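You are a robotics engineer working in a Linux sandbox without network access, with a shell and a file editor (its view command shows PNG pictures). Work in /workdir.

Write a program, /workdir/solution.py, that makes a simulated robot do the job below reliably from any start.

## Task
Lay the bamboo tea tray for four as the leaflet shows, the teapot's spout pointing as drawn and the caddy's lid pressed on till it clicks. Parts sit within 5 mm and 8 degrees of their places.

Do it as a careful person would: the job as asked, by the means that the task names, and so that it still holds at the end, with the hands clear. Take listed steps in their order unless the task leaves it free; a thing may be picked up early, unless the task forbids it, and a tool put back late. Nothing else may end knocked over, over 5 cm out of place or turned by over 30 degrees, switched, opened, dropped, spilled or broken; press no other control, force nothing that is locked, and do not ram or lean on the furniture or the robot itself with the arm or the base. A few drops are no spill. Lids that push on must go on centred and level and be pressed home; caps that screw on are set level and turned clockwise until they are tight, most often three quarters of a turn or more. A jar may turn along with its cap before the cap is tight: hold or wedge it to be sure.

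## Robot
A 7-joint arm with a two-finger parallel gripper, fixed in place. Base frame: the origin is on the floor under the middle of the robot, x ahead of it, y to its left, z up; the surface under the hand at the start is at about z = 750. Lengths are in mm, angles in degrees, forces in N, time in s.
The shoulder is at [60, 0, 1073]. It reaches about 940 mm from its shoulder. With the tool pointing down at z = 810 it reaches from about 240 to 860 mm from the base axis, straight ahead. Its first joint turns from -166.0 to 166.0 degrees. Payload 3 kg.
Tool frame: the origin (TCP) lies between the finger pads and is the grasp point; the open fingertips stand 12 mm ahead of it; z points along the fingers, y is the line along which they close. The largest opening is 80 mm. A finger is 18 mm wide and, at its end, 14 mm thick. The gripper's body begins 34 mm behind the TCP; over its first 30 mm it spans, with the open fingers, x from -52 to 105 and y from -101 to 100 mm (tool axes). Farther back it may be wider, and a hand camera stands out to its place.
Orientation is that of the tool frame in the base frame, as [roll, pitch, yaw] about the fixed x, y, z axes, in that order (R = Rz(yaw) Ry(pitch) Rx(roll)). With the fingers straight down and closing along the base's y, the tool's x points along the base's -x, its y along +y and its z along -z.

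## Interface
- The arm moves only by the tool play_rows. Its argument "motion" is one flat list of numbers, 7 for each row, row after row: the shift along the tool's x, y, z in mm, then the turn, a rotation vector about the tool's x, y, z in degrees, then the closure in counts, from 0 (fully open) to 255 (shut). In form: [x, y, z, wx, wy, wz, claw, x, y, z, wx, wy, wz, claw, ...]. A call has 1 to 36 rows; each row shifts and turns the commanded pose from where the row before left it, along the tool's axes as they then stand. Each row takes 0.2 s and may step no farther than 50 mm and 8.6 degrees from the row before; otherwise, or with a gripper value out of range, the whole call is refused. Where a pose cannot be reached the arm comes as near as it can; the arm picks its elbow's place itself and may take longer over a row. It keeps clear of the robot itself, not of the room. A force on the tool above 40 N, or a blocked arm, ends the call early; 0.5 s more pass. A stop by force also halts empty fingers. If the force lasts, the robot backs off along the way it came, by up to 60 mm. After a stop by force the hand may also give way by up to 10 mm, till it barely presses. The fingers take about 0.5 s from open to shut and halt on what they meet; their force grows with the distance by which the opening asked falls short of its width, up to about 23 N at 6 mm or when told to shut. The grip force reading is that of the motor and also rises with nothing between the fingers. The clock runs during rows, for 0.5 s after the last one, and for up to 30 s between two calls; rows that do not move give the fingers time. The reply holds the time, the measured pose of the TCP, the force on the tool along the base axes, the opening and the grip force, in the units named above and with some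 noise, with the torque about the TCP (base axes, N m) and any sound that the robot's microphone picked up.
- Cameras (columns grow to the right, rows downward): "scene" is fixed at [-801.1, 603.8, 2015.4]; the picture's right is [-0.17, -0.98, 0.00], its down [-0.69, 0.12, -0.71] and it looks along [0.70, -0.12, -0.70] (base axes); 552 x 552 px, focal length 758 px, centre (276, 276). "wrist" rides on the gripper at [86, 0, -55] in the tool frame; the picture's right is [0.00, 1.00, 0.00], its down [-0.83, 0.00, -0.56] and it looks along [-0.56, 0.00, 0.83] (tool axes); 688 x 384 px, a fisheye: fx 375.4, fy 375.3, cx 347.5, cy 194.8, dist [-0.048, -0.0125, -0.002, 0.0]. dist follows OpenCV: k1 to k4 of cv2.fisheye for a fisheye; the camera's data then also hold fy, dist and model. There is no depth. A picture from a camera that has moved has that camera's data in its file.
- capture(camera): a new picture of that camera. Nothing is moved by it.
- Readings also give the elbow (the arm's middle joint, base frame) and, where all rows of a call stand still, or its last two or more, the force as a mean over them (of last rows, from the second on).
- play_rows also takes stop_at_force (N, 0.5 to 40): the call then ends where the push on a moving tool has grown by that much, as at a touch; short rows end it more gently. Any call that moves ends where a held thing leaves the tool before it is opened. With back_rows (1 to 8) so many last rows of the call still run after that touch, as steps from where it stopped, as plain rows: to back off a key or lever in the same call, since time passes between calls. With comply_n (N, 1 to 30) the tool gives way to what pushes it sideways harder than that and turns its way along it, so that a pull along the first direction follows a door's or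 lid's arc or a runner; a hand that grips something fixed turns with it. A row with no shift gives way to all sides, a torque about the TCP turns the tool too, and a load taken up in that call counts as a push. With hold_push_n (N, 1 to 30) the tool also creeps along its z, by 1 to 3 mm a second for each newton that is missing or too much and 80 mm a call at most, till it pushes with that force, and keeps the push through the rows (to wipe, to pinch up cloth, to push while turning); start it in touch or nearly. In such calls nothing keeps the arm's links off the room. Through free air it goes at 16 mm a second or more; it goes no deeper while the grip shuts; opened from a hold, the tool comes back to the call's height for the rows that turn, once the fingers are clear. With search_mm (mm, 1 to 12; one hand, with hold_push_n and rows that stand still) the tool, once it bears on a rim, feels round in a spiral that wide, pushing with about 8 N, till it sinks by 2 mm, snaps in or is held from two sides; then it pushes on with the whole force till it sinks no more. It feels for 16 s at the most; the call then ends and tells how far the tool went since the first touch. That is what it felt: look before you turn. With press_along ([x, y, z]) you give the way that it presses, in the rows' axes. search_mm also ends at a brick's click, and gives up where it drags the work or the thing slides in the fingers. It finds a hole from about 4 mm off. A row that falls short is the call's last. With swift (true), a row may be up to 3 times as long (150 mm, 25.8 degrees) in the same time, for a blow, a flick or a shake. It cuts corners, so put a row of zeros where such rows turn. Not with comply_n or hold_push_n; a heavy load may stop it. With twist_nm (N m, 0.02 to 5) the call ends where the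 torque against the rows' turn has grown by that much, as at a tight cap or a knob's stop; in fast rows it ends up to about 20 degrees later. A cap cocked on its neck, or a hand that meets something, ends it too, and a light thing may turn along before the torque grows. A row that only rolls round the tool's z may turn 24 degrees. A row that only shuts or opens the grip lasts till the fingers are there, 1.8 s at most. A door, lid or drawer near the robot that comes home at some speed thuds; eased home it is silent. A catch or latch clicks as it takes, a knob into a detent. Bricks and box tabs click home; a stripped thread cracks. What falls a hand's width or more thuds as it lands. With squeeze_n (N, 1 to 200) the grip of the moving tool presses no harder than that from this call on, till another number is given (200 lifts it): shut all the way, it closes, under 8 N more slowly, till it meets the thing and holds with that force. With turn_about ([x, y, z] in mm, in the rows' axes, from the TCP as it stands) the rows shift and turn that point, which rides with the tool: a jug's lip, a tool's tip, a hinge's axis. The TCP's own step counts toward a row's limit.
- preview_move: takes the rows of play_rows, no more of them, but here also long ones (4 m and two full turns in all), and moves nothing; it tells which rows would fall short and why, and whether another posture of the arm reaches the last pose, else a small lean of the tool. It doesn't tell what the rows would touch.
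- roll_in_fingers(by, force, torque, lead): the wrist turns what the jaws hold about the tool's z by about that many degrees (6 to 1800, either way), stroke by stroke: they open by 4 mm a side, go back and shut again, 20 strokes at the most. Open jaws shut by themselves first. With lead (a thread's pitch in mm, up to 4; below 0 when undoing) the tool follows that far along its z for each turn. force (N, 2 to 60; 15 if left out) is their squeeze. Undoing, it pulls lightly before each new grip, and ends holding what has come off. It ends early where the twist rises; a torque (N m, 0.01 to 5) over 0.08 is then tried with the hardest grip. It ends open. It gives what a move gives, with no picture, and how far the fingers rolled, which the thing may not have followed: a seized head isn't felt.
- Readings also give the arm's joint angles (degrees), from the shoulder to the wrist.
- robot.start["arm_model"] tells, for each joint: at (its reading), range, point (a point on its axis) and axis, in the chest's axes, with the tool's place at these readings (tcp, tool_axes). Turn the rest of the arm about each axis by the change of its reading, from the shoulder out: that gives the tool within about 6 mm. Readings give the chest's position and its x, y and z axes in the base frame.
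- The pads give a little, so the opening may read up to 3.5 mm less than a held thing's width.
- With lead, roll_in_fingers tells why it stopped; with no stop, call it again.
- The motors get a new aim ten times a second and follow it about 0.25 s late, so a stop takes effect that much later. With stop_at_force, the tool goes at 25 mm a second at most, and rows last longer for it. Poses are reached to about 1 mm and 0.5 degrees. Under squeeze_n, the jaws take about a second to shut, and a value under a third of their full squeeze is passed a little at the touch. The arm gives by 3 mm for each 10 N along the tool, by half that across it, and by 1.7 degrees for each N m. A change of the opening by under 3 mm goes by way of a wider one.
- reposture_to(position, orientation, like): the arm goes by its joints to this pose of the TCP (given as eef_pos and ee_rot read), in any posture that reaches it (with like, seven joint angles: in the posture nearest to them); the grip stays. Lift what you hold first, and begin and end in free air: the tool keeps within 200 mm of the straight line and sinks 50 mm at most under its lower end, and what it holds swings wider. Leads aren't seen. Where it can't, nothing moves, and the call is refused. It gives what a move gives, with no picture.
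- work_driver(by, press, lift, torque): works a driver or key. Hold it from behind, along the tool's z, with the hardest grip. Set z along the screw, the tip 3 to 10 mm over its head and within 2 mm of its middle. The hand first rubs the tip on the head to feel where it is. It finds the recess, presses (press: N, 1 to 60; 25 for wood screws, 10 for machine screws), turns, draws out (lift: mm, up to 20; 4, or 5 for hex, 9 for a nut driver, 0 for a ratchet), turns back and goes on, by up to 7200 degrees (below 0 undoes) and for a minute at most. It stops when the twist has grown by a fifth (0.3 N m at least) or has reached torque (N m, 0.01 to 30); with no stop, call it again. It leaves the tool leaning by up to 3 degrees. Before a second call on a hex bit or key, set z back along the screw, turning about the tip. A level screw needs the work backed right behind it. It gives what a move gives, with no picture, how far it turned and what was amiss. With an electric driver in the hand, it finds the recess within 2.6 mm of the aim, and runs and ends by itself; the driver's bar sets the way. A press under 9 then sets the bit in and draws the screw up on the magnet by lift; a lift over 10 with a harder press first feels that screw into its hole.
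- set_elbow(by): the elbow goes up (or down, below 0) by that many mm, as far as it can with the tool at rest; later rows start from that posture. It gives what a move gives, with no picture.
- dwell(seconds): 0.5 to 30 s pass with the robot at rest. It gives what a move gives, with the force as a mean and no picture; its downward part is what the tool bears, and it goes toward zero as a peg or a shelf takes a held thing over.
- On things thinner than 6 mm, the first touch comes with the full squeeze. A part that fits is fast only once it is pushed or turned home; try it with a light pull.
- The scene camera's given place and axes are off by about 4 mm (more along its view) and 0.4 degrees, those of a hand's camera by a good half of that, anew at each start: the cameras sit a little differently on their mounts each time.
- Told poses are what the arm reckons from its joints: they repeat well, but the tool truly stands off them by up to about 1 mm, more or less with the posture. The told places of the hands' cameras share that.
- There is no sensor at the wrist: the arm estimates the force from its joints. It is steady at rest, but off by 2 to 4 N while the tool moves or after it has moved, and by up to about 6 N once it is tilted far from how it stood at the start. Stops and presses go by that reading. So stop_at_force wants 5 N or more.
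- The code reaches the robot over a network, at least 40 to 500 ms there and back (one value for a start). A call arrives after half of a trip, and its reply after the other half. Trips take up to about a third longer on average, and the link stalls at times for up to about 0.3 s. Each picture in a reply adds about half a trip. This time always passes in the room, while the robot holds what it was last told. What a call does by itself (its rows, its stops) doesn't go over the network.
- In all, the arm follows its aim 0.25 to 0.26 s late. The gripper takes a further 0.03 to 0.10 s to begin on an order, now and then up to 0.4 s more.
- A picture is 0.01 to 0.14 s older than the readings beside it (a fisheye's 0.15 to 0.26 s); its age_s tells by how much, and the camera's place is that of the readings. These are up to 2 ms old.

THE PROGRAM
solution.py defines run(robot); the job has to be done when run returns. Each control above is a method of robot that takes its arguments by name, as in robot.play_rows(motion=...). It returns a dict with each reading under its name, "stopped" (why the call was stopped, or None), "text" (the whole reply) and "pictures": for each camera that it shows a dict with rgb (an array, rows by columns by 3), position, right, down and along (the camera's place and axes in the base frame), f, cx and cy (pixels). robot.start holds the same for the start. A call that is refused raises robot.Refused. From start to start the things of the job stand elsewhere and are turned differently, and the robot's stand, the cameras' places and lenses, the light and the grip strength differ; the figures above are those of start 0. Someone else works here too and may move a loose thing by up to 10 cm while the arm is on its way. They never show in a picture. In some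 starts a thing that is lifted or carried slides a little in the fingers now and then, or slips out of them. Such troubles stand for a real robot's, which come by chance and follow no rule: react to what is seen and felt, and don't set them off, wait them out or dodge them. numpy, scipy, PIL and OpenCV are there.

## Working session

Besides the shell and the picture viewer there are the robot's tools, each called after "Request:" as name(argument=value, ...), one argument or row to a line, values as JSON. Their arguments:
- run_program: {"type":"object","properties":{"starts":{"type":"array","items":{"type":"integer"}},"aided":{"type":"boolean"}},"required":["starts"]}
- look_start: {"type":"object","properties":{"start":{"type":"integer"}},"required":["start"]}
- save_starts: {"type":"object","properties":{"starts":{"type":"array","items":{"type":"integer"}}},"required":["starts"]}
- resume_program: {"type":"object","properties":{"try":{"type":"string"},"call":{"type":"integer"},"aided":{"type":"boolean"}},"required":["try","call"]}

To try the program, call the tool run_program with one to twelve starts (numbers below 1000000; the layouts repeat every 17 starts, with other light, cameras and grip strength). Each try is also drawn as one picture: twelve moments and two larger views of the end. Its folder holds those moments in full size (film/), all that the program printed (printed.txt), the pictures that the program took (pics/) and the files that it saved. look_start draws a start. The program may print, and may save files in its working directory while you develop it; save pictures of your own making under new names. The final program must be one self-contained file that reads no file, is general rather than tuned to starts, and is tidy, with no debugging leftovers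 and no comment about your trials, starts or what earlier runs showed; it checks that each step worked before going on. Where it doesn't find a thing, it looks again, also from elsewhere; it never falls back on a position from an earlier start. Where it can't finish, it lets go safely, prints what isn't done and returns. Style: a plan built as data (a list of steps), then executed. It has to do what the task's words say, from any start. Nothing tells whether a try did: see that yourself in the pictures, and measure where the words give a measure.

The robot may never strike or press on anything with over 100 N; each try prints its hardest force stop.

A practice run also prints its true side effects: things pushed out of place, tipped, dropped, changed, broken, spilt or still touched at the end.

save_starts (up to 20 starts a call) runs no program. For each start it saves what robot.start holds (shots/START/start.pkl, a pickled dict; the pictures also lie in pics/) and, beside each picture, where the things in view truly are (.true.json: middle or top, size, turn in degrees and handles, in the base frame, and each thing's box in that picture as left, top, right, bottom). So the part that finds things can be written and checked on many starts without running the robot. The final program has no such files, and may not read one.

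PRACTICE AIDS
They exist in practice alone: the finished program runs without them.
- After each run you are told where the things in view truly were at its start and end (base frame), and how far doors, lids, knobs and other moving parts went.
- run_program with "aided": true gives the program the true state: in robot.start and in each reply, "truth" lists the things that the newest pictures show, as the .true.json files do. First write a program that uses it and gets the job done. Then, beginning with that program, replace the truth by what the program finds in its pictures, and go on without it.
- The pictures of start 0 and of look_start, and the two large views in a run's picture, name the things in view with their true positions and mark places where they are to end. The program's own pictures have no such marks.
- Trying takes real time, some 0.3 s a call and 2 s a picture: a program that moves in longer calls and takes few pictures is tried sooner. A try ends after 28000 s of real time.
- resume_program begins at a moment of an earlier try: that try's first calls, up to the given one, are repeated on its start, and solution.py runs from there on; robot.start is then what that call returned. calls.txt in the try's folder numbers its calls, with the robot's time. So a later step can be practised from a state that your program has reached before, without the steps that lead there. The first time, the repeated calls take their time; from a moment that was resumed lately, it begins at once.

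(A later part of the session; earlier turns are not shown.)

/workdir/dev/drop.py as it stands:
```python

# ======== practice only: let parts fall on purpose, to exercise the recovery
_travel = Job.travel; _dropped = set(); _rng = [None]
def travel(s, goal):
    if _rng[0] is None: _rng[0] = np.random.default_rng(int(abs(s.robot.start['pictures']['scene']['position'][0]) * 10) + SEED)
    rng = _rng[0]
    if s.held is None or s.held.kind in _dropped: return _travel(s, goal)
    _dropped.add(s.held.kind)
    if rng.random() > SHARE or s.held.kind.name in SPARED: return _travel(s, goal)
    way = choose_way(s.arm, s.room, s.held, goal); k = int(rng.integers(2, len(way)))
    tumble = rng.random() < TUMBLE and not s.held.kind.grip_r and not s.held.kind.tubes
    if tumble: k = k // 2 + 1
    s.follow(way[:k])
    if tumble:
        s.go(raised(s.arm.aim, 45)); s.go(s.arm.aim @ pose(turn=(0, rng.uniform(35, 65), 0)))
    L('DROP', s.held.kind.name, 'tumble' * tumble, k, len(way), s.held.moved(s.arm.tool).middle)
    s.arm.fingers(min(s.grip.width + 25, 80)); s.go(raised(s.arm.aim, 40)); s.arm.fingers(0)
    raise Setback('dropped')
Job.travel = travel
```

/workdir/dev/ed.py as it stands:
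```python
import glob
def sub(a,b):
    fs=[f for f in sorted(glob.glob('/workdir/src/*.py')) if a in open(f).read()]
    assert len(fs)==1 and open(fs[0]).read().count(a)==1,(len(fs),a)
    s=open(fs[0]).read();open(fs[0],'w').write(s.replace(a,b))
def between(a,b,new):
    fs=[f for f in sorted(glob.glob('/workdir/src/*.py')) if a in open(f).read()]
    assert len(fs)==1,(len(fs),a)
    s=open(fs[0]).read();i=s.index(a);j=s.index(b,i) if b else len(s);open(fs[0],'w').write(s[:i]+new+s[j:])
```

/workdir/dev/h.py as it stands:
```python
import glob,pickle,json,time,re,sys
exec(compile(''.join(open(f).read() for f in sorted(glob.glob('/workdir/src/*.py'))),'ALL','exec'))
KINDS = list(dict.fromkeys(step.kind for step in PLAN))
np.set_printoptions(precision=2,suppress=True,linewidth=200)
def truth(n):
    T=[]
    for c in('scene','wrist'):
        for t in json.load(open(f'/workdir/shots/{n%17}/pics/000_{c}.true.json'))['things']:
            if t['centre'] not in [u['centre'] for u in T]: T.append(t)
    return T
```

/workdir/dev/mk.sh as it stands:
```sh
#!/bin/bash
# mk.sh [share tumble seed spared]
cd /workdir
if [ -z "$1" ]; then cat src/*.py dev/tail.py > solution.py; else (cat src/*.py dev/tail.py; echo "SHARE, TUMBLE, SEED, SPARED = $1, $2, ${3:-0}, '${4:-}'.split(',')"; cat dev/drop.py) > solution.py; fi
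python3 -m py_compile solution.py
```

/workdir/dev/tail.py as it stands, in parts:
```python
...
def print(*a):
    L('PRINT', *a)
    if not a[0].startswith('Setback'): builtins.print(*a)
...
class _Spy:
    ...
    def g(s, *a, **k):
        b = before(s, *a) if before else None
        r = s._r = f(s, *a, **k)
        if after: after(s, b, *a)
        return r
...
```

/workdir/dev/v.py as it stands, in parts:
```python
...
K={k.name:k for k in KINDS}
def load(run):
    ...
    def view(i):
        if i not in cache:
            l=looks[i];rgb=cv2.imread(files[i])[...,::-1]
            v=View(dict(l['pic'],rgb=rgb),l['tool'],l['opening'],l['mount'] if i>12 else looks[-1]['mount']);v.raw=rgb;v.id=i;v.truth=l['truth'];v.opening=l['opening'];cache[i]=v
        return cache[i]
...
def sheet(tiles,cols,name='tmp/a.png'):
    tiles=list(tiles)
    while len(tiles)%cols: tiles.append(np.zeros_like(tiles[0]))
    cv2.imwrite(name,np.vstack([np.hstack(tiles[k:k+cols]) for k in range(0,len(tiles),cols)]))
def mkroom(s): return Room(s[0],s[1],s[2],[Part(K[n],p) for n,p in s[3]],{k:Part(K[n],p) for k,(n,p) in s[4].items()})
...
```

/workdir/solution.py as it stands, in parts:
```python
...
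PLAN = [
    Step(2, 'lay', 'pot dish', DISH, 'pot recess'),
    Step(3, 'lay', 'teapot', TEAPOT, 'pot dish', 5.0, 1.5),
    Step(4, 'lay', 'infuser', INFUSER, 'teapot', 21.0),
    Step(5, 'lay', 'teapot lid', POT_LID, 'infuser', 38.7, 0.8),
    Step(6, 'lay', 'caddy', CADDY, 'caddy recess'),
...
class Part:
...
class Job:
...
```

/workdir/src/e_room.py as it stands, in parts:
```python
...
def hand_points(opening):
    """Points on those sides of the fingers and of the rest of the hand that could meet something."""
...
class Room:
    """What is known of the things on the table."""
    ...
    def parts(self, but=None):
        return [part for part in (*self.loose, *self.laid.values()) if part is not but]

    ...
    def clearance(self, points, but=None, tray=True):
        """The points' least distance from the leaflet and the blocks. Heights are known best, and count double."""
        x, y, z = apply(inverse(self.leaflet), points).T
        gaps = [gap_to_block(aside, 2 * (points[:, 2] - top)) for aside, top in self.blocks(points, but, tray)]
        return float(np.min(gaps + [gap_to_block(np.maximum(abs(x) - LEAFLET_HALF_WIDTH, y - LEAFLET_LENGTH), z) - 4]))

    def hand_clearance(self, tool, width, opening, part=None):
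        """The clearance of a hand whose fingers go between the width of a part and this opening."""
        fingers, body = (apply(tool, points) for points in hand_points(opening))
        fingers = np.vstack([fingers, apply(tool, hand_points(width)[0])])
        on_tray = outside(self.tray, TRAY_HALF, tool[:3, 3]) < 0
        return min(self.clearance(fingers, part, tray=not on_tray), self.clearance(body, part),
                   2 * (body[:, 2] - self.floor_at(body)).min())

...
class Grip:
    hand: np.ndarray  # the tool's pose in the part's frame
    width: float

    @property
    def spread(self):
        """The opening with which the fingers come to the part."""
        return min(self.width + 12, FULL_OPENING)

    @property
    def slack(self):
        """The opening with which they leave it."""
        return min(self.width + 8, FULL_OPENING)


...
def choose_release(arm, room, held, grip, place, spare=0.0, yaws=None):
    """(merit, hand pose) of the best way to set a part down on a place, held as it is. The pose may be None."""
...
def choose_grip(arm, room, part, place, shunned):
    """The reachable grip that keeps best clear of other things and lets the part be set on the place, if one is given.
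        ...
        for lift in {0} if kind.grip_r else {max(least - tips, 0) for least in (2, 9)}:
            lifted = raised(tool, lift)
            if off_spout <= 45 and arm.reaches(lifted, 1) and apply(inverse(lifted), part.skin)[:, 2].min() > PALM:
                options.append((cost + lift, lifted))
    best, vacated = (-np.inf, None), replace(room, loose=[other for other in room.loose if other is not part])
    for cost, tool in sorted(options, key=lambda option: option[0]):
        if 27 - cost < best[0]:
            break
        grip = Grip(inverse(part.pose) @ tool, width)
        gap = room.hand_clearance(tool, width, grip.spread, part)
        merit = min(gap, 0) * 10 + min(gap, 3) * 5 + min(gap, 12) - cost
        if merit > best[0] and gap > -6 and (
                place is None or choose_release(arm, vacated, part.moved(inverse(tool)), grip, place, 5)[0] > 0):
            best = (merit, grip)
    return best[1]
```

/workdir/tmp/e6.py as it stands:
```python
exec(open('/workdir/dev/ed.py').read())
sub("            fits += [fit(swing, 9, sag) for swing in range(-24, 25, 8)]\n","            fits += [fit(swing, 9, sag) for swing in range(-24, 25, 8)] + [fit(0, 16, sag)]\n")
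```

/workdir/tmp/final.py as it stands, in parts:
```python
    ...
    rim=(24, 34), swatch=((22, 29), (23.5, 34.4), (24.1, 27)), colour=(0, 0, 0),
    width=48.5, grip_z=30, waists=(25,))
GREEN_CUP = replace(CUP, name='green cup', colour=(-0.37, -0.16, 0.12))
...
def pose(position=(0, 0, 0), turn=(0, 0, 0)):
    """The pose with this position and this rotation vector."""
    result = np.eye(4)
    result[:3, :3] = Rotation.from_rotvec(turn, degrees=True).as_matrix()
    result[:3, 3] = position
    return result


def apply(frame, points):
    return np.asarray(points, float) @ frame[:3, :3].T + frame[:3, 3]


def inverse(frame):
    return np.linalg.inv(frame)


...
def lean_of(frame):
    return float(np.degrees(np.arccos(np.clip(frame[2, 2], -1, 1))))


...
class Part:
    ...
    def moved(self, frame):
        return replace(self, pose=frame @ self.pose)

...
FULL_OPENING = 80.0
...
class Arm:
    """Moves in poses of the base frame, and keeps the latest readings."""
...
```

Request:
run_program(
  starts=[301,302,303,304,305,306],
  aided=true,
)

```text
start 301: the program ran to its end; ended at 1257 s after 520 calls; force stops 0; side effects: none; picture: runs/018_start301/film.png
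truly, at the start (base frame, mm): bamboo tea tray middle [443.0, 486.0, 766.0], turned -44.0 degrees; pot dish middle [240.0, 389.0, 758.0], turned 3.0 degrees; teapot middle [100.0, 607.0, 782.0], turned -59.0 degrees; infuser middle [16.0, 781.0, 773.0], turned -10.0 degrees; teapot lid middle [252.0, 621.0, 769.0], turned -58.0 degrees; tea pitcher middle [272.0, 848.0, 781.0], turned -111.0 degrees; tea strainer middle [224.0, 728.0, 764.0], turned -156.0 degrees; tea caddy middle [790.0, 128.0, 781.0], turned 117.0 degrees; coaster middle [540.0, 211.0, 760.0], turned -20.0 degrees; tea cup middle [732.0, 197.0, 771.0], turned 82.0 degrees; coaster middle [618.0, 154.0, 760.0], turned -49.0 degrees; tea cup middle [641.0, 346.0, 771.0], turned 100.0 degrees; coaster middle [584.0, 64.0, 760.0], turned -45.0 degrees; tea cup middle [669.0, 1.0, 767.0], turned -62.0 degrees; coaster middle [340.0, 317.0, 756.0], turned 145.0 degrees; tea cup middle [759.0, 367.0, 767.0], turned -144.0 degrees
truly, at the end (base frame, mm): bamboo tea tray middle [443.0, 486.0, 766.0], turned -44.0 degrees; pot dish middle [402.0, 586.0, 786.0], turned 14.0 degrees; teapot middle [403.0, 584.0, 811.0], turned -44.0 degrees; infuser middle [403.0, 585.0, 827.0], turned -115.0 degrees; teapot lid middle [403.0, 586.0, 858.0], turned -60.0 degrees; tea pitcher middle [497.0, 500.0, 809.0], turned 25.0 degrees; tea strainer middle [498.0, 501.0, 842.0], turned -180.0 degrees; tea caddy middle [564.0, 439.0, 809.0], turned 150.0 degrees; coaster middle [369.0, 469.0, 784.0], turned -24.0 degrees; tea cup middle [311.0, 527.0, 804.0], turned 128.0 degrees; coaster middle [428.0, 412.0, 784.0], turned -52.0 degrees; tea cup middle [370.0, 468.0, 804.0], turned 156.0 degrees; coaster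 middle [488.0, 355.0, 784.0], turned -39.0 degrees; tea cup middle [429.0, 412.0, 804.0], turned -16.0 degrees; coaster middle [310.0, 526.0, 784.0], turned 162.0 degrees; tea cup middle [487.0, 355.0, 804.0], turned -128.0 degrees
The tray is laid for four.

start 302: the program ran to its end; ended at 1163 s after 546 calls; force stops 0; side effects: none; picture: runs/018_start302/film.png
truly, at the start (base frame, mm): bamboo tea tray middle [623.0, 134.0, 766.0], turned -90.0 degrees; pot dish middle [469.0, 419.0, 762.0], turned -72.0 degrees; teapot middle [578.0, 492.0, 782.0], turned -90.0 degrees; infuser middle [555.0, 616.0, 773.0], turned 106.0 degrees; teapot lid middle [651.0, 359.0, 769.0], turned -67.0 degrees; tea pitcher middle [698.0, 458.0, 785.0], turned 126.0 degrees; tea strainer middle [659.0, 655.0, 760.0], turned 77.0 degrees; tea caddy middle [714.0, -385.0, 781.0], turned -85.0 degrees; coaster middle [437.0, 36.0, 756.0], turned 27.0 degrees; tea cup middle [621.0, -288.0, 771.0], turned -163.0 degrees; coaster middle [520.0, -94.0, 760.0], turned 176.0 degrees; tea cup middle [664.0, -91.0, 771.0], turned 129.0 degrees; coaster middle [431.0, -341.0, 756.0], turned -180.0 degrees; tea cup middle [621.0, -386.0, 767.0], turned -166.0 degrees; coaster middle [555.0, -202.0, 760.0], turned -13.0 degrees; tea cup middle [775.0, -47.0, 767.0], turned -88.0 degrees
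truly, at the end (base frame, mm): bamboo tea tray middle [623.0, 134.0, 766.0], turned -90.0 degrees; pot dish middle [665.0, 232.0, 786.0], turned -93.0 degrees; teapot middle [666.0, 231.0, 811.0], turned -90.0 degrees; infuser middle [666.0, 234.0, 827.0], turned -137.0 degrees; teapot lid middle [667.0, 233.0, 858.0], turned -97.0 degrees; tea pitcher middle [671.0, 104.0, 809.0], turned 96.0 degrees; tea strainer middle [671.0, 104.0, 842.0], turned -87.0 degrees; tea caddy middle [672.0, 14.0, 809.0], turned -55.0 degrees; coaster middle [559.0, 257.0, 784.0], turned 47.0 degrees; tea cup middle [559.0, 257.0, 804.0], turned -103.0 degrees; coaster middle [559.0, 175.0, 784.0], turned -113.0 degrees; tea cup middle [559.0, 175.0, 804.0], turned 117.0 degrees; coaster middle [559.0, 11.0, 784.0], turned -129.0 degrees; tea cup middle [559.0, 93.0, 804.0], turned 54.0 degrees; coaster middle [559.0, 93.0, 784.0], turned -23.0 degrees; tea cup middle [559.0, 11.0, 804.0], turned -88.0 degrees
The tray is laid for four.

start 303: the program ran to its end; ended at 1147 s after 515 calls; force stops 0; side effects: none; picture: runs/018_start303/film.png
truly, at the start (base frame, mm): bamboo tea tray middle [487.0, 394.0, 766.0], turned -45.0 degrees; pot dish middle [202.0, 474.0, 762.0], turned -45.0 degrees; teapot middle [202.0, 616.0, 782.0], turned -45.0 degrees; infuser middle [296.0, 517.0, 777.0], turned 78.0 degrees; teapot lid middle [151.0, 773.0, 765.0], turned -142.0 degrees; tea pitcher middle [386.0, 739.0, 781.0], turned 40.0 degrees; tea strainer middle [341.0, 620.0, 764.0], turned -4.0 degrees; tea caddy middle [803.0, 194.0, 785.0], turned 152.0 degrees; coaster middle [598.0, 181.0, 760.0], turned -133.0 degrees; tea cup middle [733.0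, 231.0, 771.0], turned 51.0 degrees; coaster middle [527.0, 99.0, 760.0], turned -56.0 degrees; tea cup middle [712.0, 312.0, 771.0], turned -127.0 degrees; coaster middle [702.0, 79.0, 760.0], turned 48.0 degrees; tea cup middle [387.0, 224.0, 767.0], turned -109.0 degrees; tea cup middle [885.0, 104.0, 767.0], turned 89.0 degrees; caddy lid middle [263.0, 742.0, 761.0], turned -161.0 degrees
truly, at the end (base frame, mm): bamboo tea tray middle [487.0, 394.0, 766.0], turned -45.0 degrees; pot dish middle [449.0, 494.0, 786.0], turned -10.0 degrees; teapot middle [449.0, 493.0, 811.0], turned -45.0 degrees; infuser middle [449.0, 495.0, 827.0], turned 63.0 degrees; teapot lid middle [449.0, 495.0, 858.0], turned 168.0 degrees; tea pitcher middle [542.0, 408.0, 809.0], turned 20.0 degrees; tea strainer middle [543.0, 408.0, 842.0], turned -38.0 degrees; tea caddy middle [607.0, 344.0, 809.0], turned 167.0 degrees; coaster middle [355.0, 436.0, 784.0], turned -38.0 degrees; tea cup middle [355.0, 435.0, 804.0], turned 162.0 degrees; coaster middle [413.0, 378.0, 784.0], turned -1.0 degrees; tea cup middle [413.0, 378.0, 804.0], turned -69.0 degrees; coaster middle [472.0, 320.0, 784.0], turned 53.0 degrees; tea cup middle [471.0, 319.0, 804.0], turned -104.0 degrees; coaster middle [529.0, 262.0, 784.0], turned -111.0 degrees; tea cup middle [529.0, 262.0, 804.0], turned -76.0 degrees
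The tray is laid for four.

start 304: the program ran to its end; ended at 1964 s after 851 calls; force stops 0; side effects: none; picture: runs/018_start304/film.png
truly, at the start (base frame, mm): bamboo tea tray middle [487.0, 323.0, 766.0], turned -45.0 degrees; pot dish middle [202.0, 403.0, 762.0], turned -45.0 degrees; teapot middle [187.0, 592.0, 782.0], turned -36.0 degrees; infuser middle [105.0, 513.0, 777.0], turned -30.0 degrees; teapot lid middle [293.0, 461.0, 769.0], turned -45.0 degrees; tea pitcher middle [492.0, 654.0, 781.0], turned 114.0 degrees; tea strainer middle [237.0, 780.0, 760.0], turned 24.0 degrees; tea caddy middle [745.0, 116.0, 785.0], turned 65.0 degrees; coaster middle [464.0, 112.0, 756.0], turned -105.0 degrees; tea cup middle [824.0, 2.0, 767.0], turned -85.0 degrees; coaster middle [597.0, -20.0, 760.0], turned -45.0 degrees; tea cup middle [819.0, 244.0, 767.0], turned 144.0 degrees; coaster middle [761.0, -116.0, 756.0], turned -118.0 degrees; tea cup middle [720.0, -35.0, 771.0], turned -53.0 degrees; coaster middle [351.0, 196.0, 756.0], turned -154.0 degrees; tea cup middle [712.0, 200.0, 771.0], turned 150.0 degrees
truly, at the end (base frame, mm): bamboo tea tray middle [490.0, 324.0, 766.0], turned -44.0 degrees; pot dish middle [449.0, 424.0, 786.0], turned -70.0 degrees; teapot middle [450.0, 423.0, 811.0], turned -44.0 degrees; infuser middle [449.0, 425.0, 827.0], turned -65.0 degrees; teapot lid middle [450.0, 425.0, 858.0], turned -65.0 degrees; tea pitcher middle [545.0, 336.0, 809.0], turned -6.0 degrees; tea strainer middle [545.0, 336.0, 842.0], turned 25.0 degrees; tea caddy middle [611.0, 275.0, 809.0], turned 118.0 degrees; coaster middle [416.0, 307.0, 784.0], turned -99.0 degrees; tea cup middle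 [556.0, 250.0, 802.0], turned -19.0 degrees; coaster middle [475.0, 250.0, 784.0], turned -59.0 degrees; tea cup middle [415.0, 307.0, 804.0], turned -28.0 degrees; coaster middle [533.0, 192.0, 784.0], turned -112.0 degrees; tea cup middle [474.0, 250.0, 804.0], turned -17.0 degrees; coaster middle [357.0, 365.0, 784.0], turned -138.0 degrees; tea cup middle [533.0, 192.0, 804.0], turned 175.0 degrees
CRASH

start 305: the program ran to its end; ended at 1166 s after 518 calls; force stops 0; side effects: none; picture: runs/018_start305/film.png
truly, at the start (base frame, mm): bamboo tea tray middle [381.0, 359.0, 766.0], turned -45.0 degrees; pot dish middle [146.0, 330.0, 758.0], turned -112.0 degrees; teapot middle [100.0, 576.0, 782.0], turned 127.0 degrees; infuser middle [0.0, 491.0, 777.0], turned 40.0 degrees; teapot lid middle [187.0, 496.0, 769.0], turned -45.0 degrees; tea pitcher middle [160.0, 645.0, 785.0], turned 138.0 degrees; tea strainer middle [247.0, 748.0, 760.0], turned 32.0 degrees; tea caddy middle [785.0, 49.0, 781.0], turned -126.0 degrees; coaster middle [415.0, 59.0, 760.0], turned -44.0 degrees; tea cup middle [671.0, 95.0, 771.0], turned 72.0 degrees; coaster middle [614.0, -129.0, 756.0], turned -165.0 degrees; tea cup middle [802.0, 179.0, 767.0], turned -133.0 degrees; coaster middle [533.0, -54.0, 760.0], turned -44.0 degrees; tea cup middle [593.0, -6.0, 771.0], turned 157.0 degrees; coaster middle [515.0, 96.0, 760.0], turned 71.0 degrees; tea cup middle [610.0, 245.0, 771.0], turned -34.0 degrees
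truly, at the end (base frame, mm): bamboo tea tray middle [381.0, 359.0, 766.0], turned -45.0 degrees; pot dish middle [343.0, 458.0, 786.0], turned -53.0 degrees; teapot middle [344.0, 457.0, 811.0], turned -45.0 degrees; infuser middle [343.0, 459.0, 827.0], turned 6.0 degrees; teapot lid middle [343.0, 459.0, 858.0], turned -50.0 degrees; tea pitcher middle [436.0, 371.0, 809.0], turned -51.0 degrees; tea strainer middle [437.0, 372.0, 842.0], turned -3.0 degrees; tea caddy middle [501.0, 309.0, 809.0], turned -88.0 degrees; coaster middle [250.0, 400.0, 784.0], turned 12.0 degrees; tea cup middle [249.0, 401.0, 804.0], turned 127.0 degrees; coaster middle [424.0, 227.0, 784.0], turned -150.0 degrees; tea cup middle [307.0, 343.0, 804.0], turned -63.0 degrees; coaster middle [366.0, 285.0, 784.0], turned -29.0 degrees; tea cup middle [366.0, 285.0, 804.0], turned -158.0 degrees; coaster middle [307.0, 342.0, 784.0], turned 126.0 degrees; tea cup middle [424.0, 227.0, 804.0], turned -30.0 degrees
The tray is laid for four.

start 306: the program ran to its end; ended at 771 s after 408 calls; force stops 0; side effects: none; picture: runs/018_start306/film.png
truly, at the start (base frame, mm): bamboo tea tray middle [416.0, 394.0, 766.0], turned -45.0 degrees; pot dish middle [149.0, 369.0, 758.0], turned 176.0 degrees; teapot middle [118.0, 621.0, 782.0], turned -48.0 degrees; infuser middle [23.0, 570.0, 777.0], turned -48.0 degrees; teapot lid middle [82.0, 465.0, 769.0], turned 33.0 degrees; tea pitcher middle [326.0, 727.0, 781.0], turned 149.0 degrees; tea strainer middle [221.0, 666.0, 764.0], turned -153.0 degrees; tea caddy middle [804.0, 256.0, 781.0], turned -58.0 degrees; coaster middle [272.0, 271.0, 756.0], turned 28.0 degrees; tea cup middle [730.0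, 306.0, 767.0], turned -131.0 degrees; coaster middle [665.0, 71.0, 760.0], turned -130.0 degrees; tea cup middle [588.0, 229.0, 771.0], turned -45.0 degrees; coaster middle [360.0, 171.0, 756.0], turned -156.0 degrees; tea cup middle [706.0, 132.0, 771.0], turned -139.0 degrees; coaster middle [517.0, 42.0, 760.0], turned 81.0 degrees; tea cup middle [813.0, 68.0, 767.0], turned 46.0 degrees
truly, at the end (base frame, mm): bamboo tea tray middle [416.0, 394.0, 766.0], turned -45.0 degrees; pot dish middle [378.0, 494.0, 786.0], turned -169.0 degrees; teapot middle [378.0, 494.0, 811.0], turned -45.0 degrees; infuser middle [375.0, 495.0, 827.0], turned -82.0 degrees; teapot lid middle [376.0, 496.0, 858.0], turned -1.0 degrees; tea pitcher middle [471.0, 407.0, 809.0], turned 144.0 degrees; tea strainer middle [472.0, 408.0, 842.0], turned 172.0 degrees; tea caddy middle [535.0, 343.0, 809.0], turned -43.0 degrees; coaster middle [284.0, 436.0, 784.0], turned 43.0 degrees; tea cup middle [284.0, 436.0, 804.0], turned -96.0 degrees; coaster middle [458.0, 262.0, 784.0], turned -66.0 degrees; tea cup middle [342.0, 379.0, 804.0], turned -60.0 degrees; coaster middle [342.0, 378.0, 784.0], turned -112.0 degrees; tea cup middle [400.0, 320.0, 804.0], turned -145.0 degrees; coaster middle [400.0, 319.0, 784.0], turned 46.0 degrees; tea cup middle [458.0, 262.0, 804.0], turned 71.0 degrees
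The tray is laid for four.
```

```bash
cd /workdir; grep -c DROP runs/018*/log.txt | tr '\n' ' '; python3 dev/sum.py runs/018_start304 -q | cut -c1-170 | sed -n '/DROP green/,$p' | head -32
```

```text
runs/018_start301/log.txt:4 runs/018_start302/log.txt:5 runs/018_start303/log.txt:4 runs/018_start304/log.txt:6 runs/018_start305/log.txt:5 runs/018_start306/log.txt:1 DROP green cup 18 29 [542.1 227.9 827 ]
  examined green cup m0.57 e88 [553 248 804] l64 TRUE {('tea cup', 553.0, 248.0, 802.0, 65)}
  grip green cup l64 tilt 0 gap -2.3 stretch 472 twist 43 after 30
Setback: the fingers met something at the green cup.
  grip green cup l64 tilt 0 gap -2.5 stretch 473 twist 43 after 30
Setback: the fingers met something at the green cup.
  grip green cup l64 tilt 0 gap -2.2 stretch 473 twist 43 after 30
Setback: the fingers met something at the green cup.
  grip green cup l64 tilt 20 gap -3.6 stretch 431 twist 43 after 53
Setback: the fingers met something at the green cup.
  grip green cup l64 tilt 0 gap -1.8 stretch 474 twist 43 after 30
Setback: the fingers met something at the green cup.
DROP white cup 4 26 [797 202.4 794.8]
  examined white cup m0.61 e123 [821 203 771] l64 TRUE {('tea cup', 821.0, 203.0, 770.0, 65)}
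  grip white cup l64 tilt -5 gap 14.4 stretch 695 twist 179 after 10
  park white cup m0.61 e123 [674 84 773] l10 tilt -59 gap 10.5 twist -70
  white cup held v164 merit 0.55 foot d[-0.4 -0.5 0.3] turn [3.7 -0.4 2.2] o48.6
  park white cup m0.55 e123 [674 84 773] l10 tilt -60 gap 7.6 twist -52
  examined white cup m0.69 e154 [677 81 771] l0 TRUE {('tea cup', 677.0, 82.0, 771.0, 0)}
DROP yellow cup 15 18 [531.8 191.2 854.4]
  fit coaster v[178, 179] merit 0.33 at [530.5 192.1 777.8] d[-0.9 0.7 0 ] [-0 0 0]
  examined yellow cup m0.63 e124 [531 191 805] l0 TRUE {('coaster', 531.0, 192.0, 784.0, 0), ('tea cup', 531.0, 191.0, 804.0, 0)}
  grip green cup l64 tilt 20 gap -3.9 stretch 431 twist 43 after 53
Setback: the fingers met something at the green cup.
  grip green cup l64 tilt 0 gap -2.2 stretch 474 twist 43 after 30
Setback: the fingers met something at the green cup.
  grip green cup l64 tilt 20 gap -3.4 stretch 431 twist 43 after 53
Setback: the fingers met something at the green cup.
  grip green cup l64 tilt 0 gap -2.0 stretch 475 twist 43 after 30
Setback: the fingers met something at the green cup.
  grip green cup l64 tilt 20 gap -2.6 stretch 432 twist 43 after 52
Setback: the fingers met something at the green cup.
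```

```bash
cd /workdir && grep -m1 -A12 "grip green cup l64" runs/018_start304/log.txt | sed -E 's/ J\[[^]]*\]//' | cut -c1-140; cat > tmp/s30.py <<'EOF'
exec(open('/workdir/dev/v.py').read())
from types import SimpleNamespace as NS
run='runs/018_start304';view,fits,looks=load(run)
R=[r for r in pickle.load(open(run+'/rooms.pkl','rb')) if r[0]=='grip']
arm=Arm(NS(start=pickle.load(open('shots/15/start.pkl','rb'))))
r=next(r for r in R if r[2][3][r[3]][0]=='green cup' and lean_of(r[2][3][r[3]][1])>40)
room=mkroom(r[2]);part=room.loose[r[3]];g=choose_grip(arm,room,part,None,[]);T=part.pose@g.hand
it=inverse(room.tray);print('cup',apply(it,part.middle),(it@part.pose)[:3,2],'tool',(it@T)[:3])
f,b=(apply(T,p) for p in hand_points(g.spread))
for o in room.parts(part):
    rr=Room(room.tray,room.leaflet,[],[o])
    if min(rr.clearance(f,tray=False),rr.clearance(b,tray=False))<10: print(o.kind.name,rr.clearance(f,tray=False),rr.clearance(b,tray=False))
F=[f for f in fits if f[1]=='green cup' and lean_of(f[2])>40][:2]
sheet([np.ascontiguousarray(view(f[4][0]).raw[...,::-1]) for f in F],2)
EOF
python3 tmp/s30.py
```

```text
  grip green cup l64 tilt 0 gap -2.3 stretch 472 twist 43 after 30
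    #448 play n17 t1061.4 p[556.1, 255.6, 933.2] F[0.7, -0.9, -1.0] o80.0 g0.0 mean force: [0.92, -1.14, -0.98]
  fit green cup v[119] merit 0.64 at [547.6 233.9 796.2] d[-0.1  0.   0. ] [-0.  0.  0.]
    #450 play n6 t1063.8 p[555.9, 255.0, 866.6] F[0.3, -1.1, -1.1] o80.0 g0.1 
  fit green cup v[120] merit 0.58 at [547.2 232.8 796.2] d[-0.4 -1.1  0. ] [ 0. -0. -0.]
  fit green cup v[119, 120] merit 0.56 at [547.3 233.1 796.2] d[0.1 0.3 0. ] [-0. -0. -0.]
    #452 play n2 t1065.6 p[555.8, 255.1, 866.8] F[0.2, -1.5, -0.8] o63.0 g0.0 mean force: [0.2, -1.24, -0.9]
    #453 play n4 t1067.2 p[555.8, 254.5, 856.3] F[-4.8, -4.7, 13.3] o62.7 g0.1 
    #454 play n17 t1068.8 p[555.7, 254.8, 856.7] F[-1.5, -1.6, 2.8] o62.7 g0.1 stopped in row 4: TOUCH
PRINT Setback: the fingers met something at the green cup.
    #455 play n2 t1070.4 p[555.8, 254.8, 857.1] F[0.0, -1.4, 0.2] o73.0 g0.1 mean force: [-0.18, -1.69, 1.12]
    #456 play n8 t1072.7 p[557.0, 254.1, 916.2] F[1.1, 0.5, -1.5] o73.0 g0.1 
    #457 play n13 t1076.2 p[566.3, 273.4, 969.1] F[-0.2, -1.5, 0.2] o80.0 g0.2 mean force: [0.1, -1.63, 0.22]
cup [98.87 -6.62 21.46] [-0.38  0.82  0.43] tool [[ 0.43 -0.9  -0.   95.87]
 [-0.9  -0.43  0.   -0.26]
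 [-0.    0.   -1.   30.82]]
caddy -0.9610455475063375 15.645660093757897
strainer 32.16896196783048 -2.3375138446670007
caddy lid -2.125205909358602 3.0723641861920896
```

View /workdir/tmp/a.png

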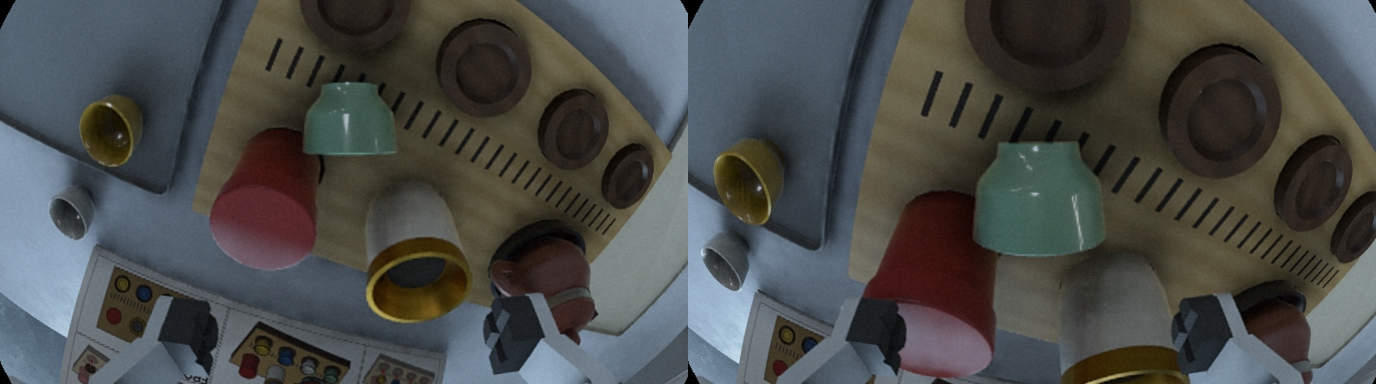

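```bash
cd /workdir && cat > tmp/e7.py <<'EOF'
exec(open('/workdir/dev/ed.py').read())
sub("waists=(25,))","waists=(25, 17))")
sub('''    width: float

    @property
    def spread(self):
        """The opening with which the fingers come to the part."""
        return min(self.width + 12, FULL_OPENING)
''','''    width: float
    spread: float  # the opening with which the fingers come to the part
''')
between("        grip = Grip(inverse(part.pose) @ tool, width)\n","    return best[1]\n",
'''        for play, tightness in ((12, 0), (6, 4)):
            grip = Grip(inverse(part.pose) @ tool, width, min(width + play, FULL_OPENING))
            gap = room.hand_clearance(tool, width, grip.spread, part)
            merit = min(gap, 0) * 10 + min(gap, 3) * 5 + min(gap, 12) - cost - tightness
            if merit > best[0] and gap > -6 and (
                    place is None or choose_release(arm, vacated, part.moved(inverse(tool)), grip, place, 5)[0] > 0):
                best = (merit, grip)
''')
EOF
python3 tmp/e7.py; python3 tmp/s30.py; cat > tmp/s31.py <<'EOF'
exec(open('/workdir/dev/v.py').read())
from types import SimpleNamespace as NS
for run in sorted(glob.glob('runs/01[67]_start*')):
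    R=[r for r in pickle.load(open(run+'/rooms.pkl','rb')) if r[0]=='grip']
    arm=Arm(NS(start=pickle.load(open(f'shots/{int(run[14:])%17}/start.pkl','rb'))))
    for r in R:
        room=mkroom(r[2]);part=room.loose[r[3]];g=choose_grip(arm,room,part,None,[])
        if g.spread<min(g.width+12,80): print(run[14:],part.kind.name,round(room.hand_clearance(part.pose@g.hand,g.width,g.spread,part),1))
EOF
python3 tmp/s31.py; grep -n "^ *447\|^ *446" runs/018_start304/calls.txt | cut -c1-100
```

```text
cup [98.87 -6.62 21.46] [-0.38  0.82  0.43] tool [[ 0.42 -0.9  -0.07 99.39]
 [-0.89 -0.43  0.16 -7.73]
 [-0.17  0.   -0.98 27.28]]
caddy 5.3112127202290935 15.633829546979877
strainer 38.48293402699607 9.449977017980094
caddy lid 4.170580883155569 2.5727442237966898
446:446 1055.4 s play_rows
447:447 1055.7 s capture
```

```bash
cd /workdir && bash dev/mk.sh && python3 - <<'EOF'
exec(open('/workdir/dev/v.py').read())
run='runs/018_start304';view,fits,looks=load(run)
R=[r for r in pickle.load(open(run+'/rooms.pkl','rb')) if r[0]=='grip']
r=next(r for r in R if r[2][3][r[3]][0]=='green cup' and lean_of(r[2][3][r[3]][1])>40)
open('solution.py','a').write(f'''
def _survey(s):
    snap, s.mount = pickle.loads({pickle.dumps((r[2],looks[-1]['mount']))!r}); K = {{t.kind.name: t.kind for t in PLAN}}
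    s.room = Room(*snap[:3], [Part(K[n], p) for n, p in snap[3]], {{k: Part(K[n], p) for k, (n, p) in snap[4].items()}}); s.pressed = {{'caddy lid'}}
Job.survey = _survey
''')
EOF
```

```text
(no output)
```

Request:
resume_program(
  try="018_start304",
  call=447,
  aided=true,
)

```text
start 304: the program ran to its end; ended at 1331 s after 129 calls; force stops 0; side effects: none; picture: runs/019_start304/film.png
truly, at the start (base frame, mm): bamboo tea tray middle [487.0, 323.0, 766.0], turned -45.0 degrees; pot dish middle [202.0, 403.0, 762.0], turned -45.0 degrees; teapot middle [187.0, 592.0, 782.0], turned -36.0 degrees; infuser middle [105.0, 513.0, 777.0], turned -30.0 degrees; teapot lid middle [293.0, 461.0, 769.0], turned -45.0 degrees; tea pitcher middle [492.0, 654.0, 781.0], turned 114.0 degrees; tea strainer middle [237.0, 780.0, 760.0], turned 24.0 degrees; tea caddy middle [745.0, 116.0, 785.0], turned 65.0 degrees; coaster middle [464.0, 112.0, 756.0], turned -105.0 degrees; tea cup middle [824.0, 2.0, 767.0], turned -85.0 degrees; coaster middle [597.0, -20.0, 760.0], turned -45.0 degrees; tea cup middle [819.0, 244.0, 767.0], turned 144.0 degrees; coaster middle [761.0, -116.0, 756.0], turned -118.0 degrees; tea cup middle [720.0, -35.0, 771.0], turned -53.0 degrees; coaster middle [351.0, 196.0, 756.0], turned -154.0 degrees; tea cup middle [712.0, 200.0, 771.0], turned 150.0 degrees
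truly, at the end (base frame, mm): bamboo tea tray middle [487.0, 323.0, 766.0], turned -45.0 degrees; pot dish middle [448.0, 423.0, 786.0], turned -70.0 degrees; teapot middle [449.0, 423.0, 811.0], turned -45.0 degrees; infuser middle [447.0, 424.0, 827.0], turned -65.0 degrees; teapot lid middle [449.0, 425.0, 858.0], turned -65.0 degrees; tea pitcher middle [542.0, 335.0, 809.0], turned -6.0 degrees; tea strainer middle [543.0, 334.0, 842.0], turned 25.0 degrees; tea caddy middle [608.0, 272.0, 809.0], turned 81.0 degrees; coaster middle [413.0, 307.0, 784.0], turned -99.0 degrees; tea cup middle [356.0, 364.0, 804.0], turned 43.0 degrees; coaster middle [472.0, 250.0, 784.0], turned -60.0 degrees; tea cup middle [414.0, 306.0, 804.0], turned 169.0 degrees; coaster middle [529.0, 191.0, 784.0], turned -112.0 degrees; tea cup middle [471.0, 249.0, 804.0], turned -37.0 degrees; coaster middle [355.0, 365.0, 784.0], turned -139.0 degrees; tea cup middle [528.0, 191.0, 804.0], turned 155.0 degrees
The tray is laid for four.
```

```bash
cd /workdir && cat src/*.py > solution.py && python3 -m py_compile solution.py && awk 'length>120' solution.py; grep -n -i "open(\|pickle\|truth\|DEV\b\|trial run\|start [0-9]\|TODO\|debug" solution.py; grep -n "print(" solution.py; grep -n "#" solution.py | grep -v "# ----" | wc -l; md5sum solution.py; python3 -c "
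import random
random.seed(4)
print([17*random.randrange(100,50000)+k for k in (8,9,10,11,12,3,13,14,15,16,0,1)],[17*random.randrange(100,50000)+k for k in (2,4,5,6,7,8,9,10,11,12,14,16)])"
```

```text
1847:                    print(f'The {step.part} is no longer on its place.')
1877:            print(f'Setback: {setback}.')
1908:        print(f'Not done: {step.action} the {step.part}.')
1910:        print('The tray is laid for four.')
49
9bf62863e534e5e2d67b5c6cc1d1ef48  solution.py
[264681, 339601, 116647, 805216, 442964, 535214, 174365, 102082, 75818, 23782, 449106, 613786] [324090, 67256, 248953, 581406, 599614, 403061, 309953, 194065, 119997, 293296, 240564, 30276]
```

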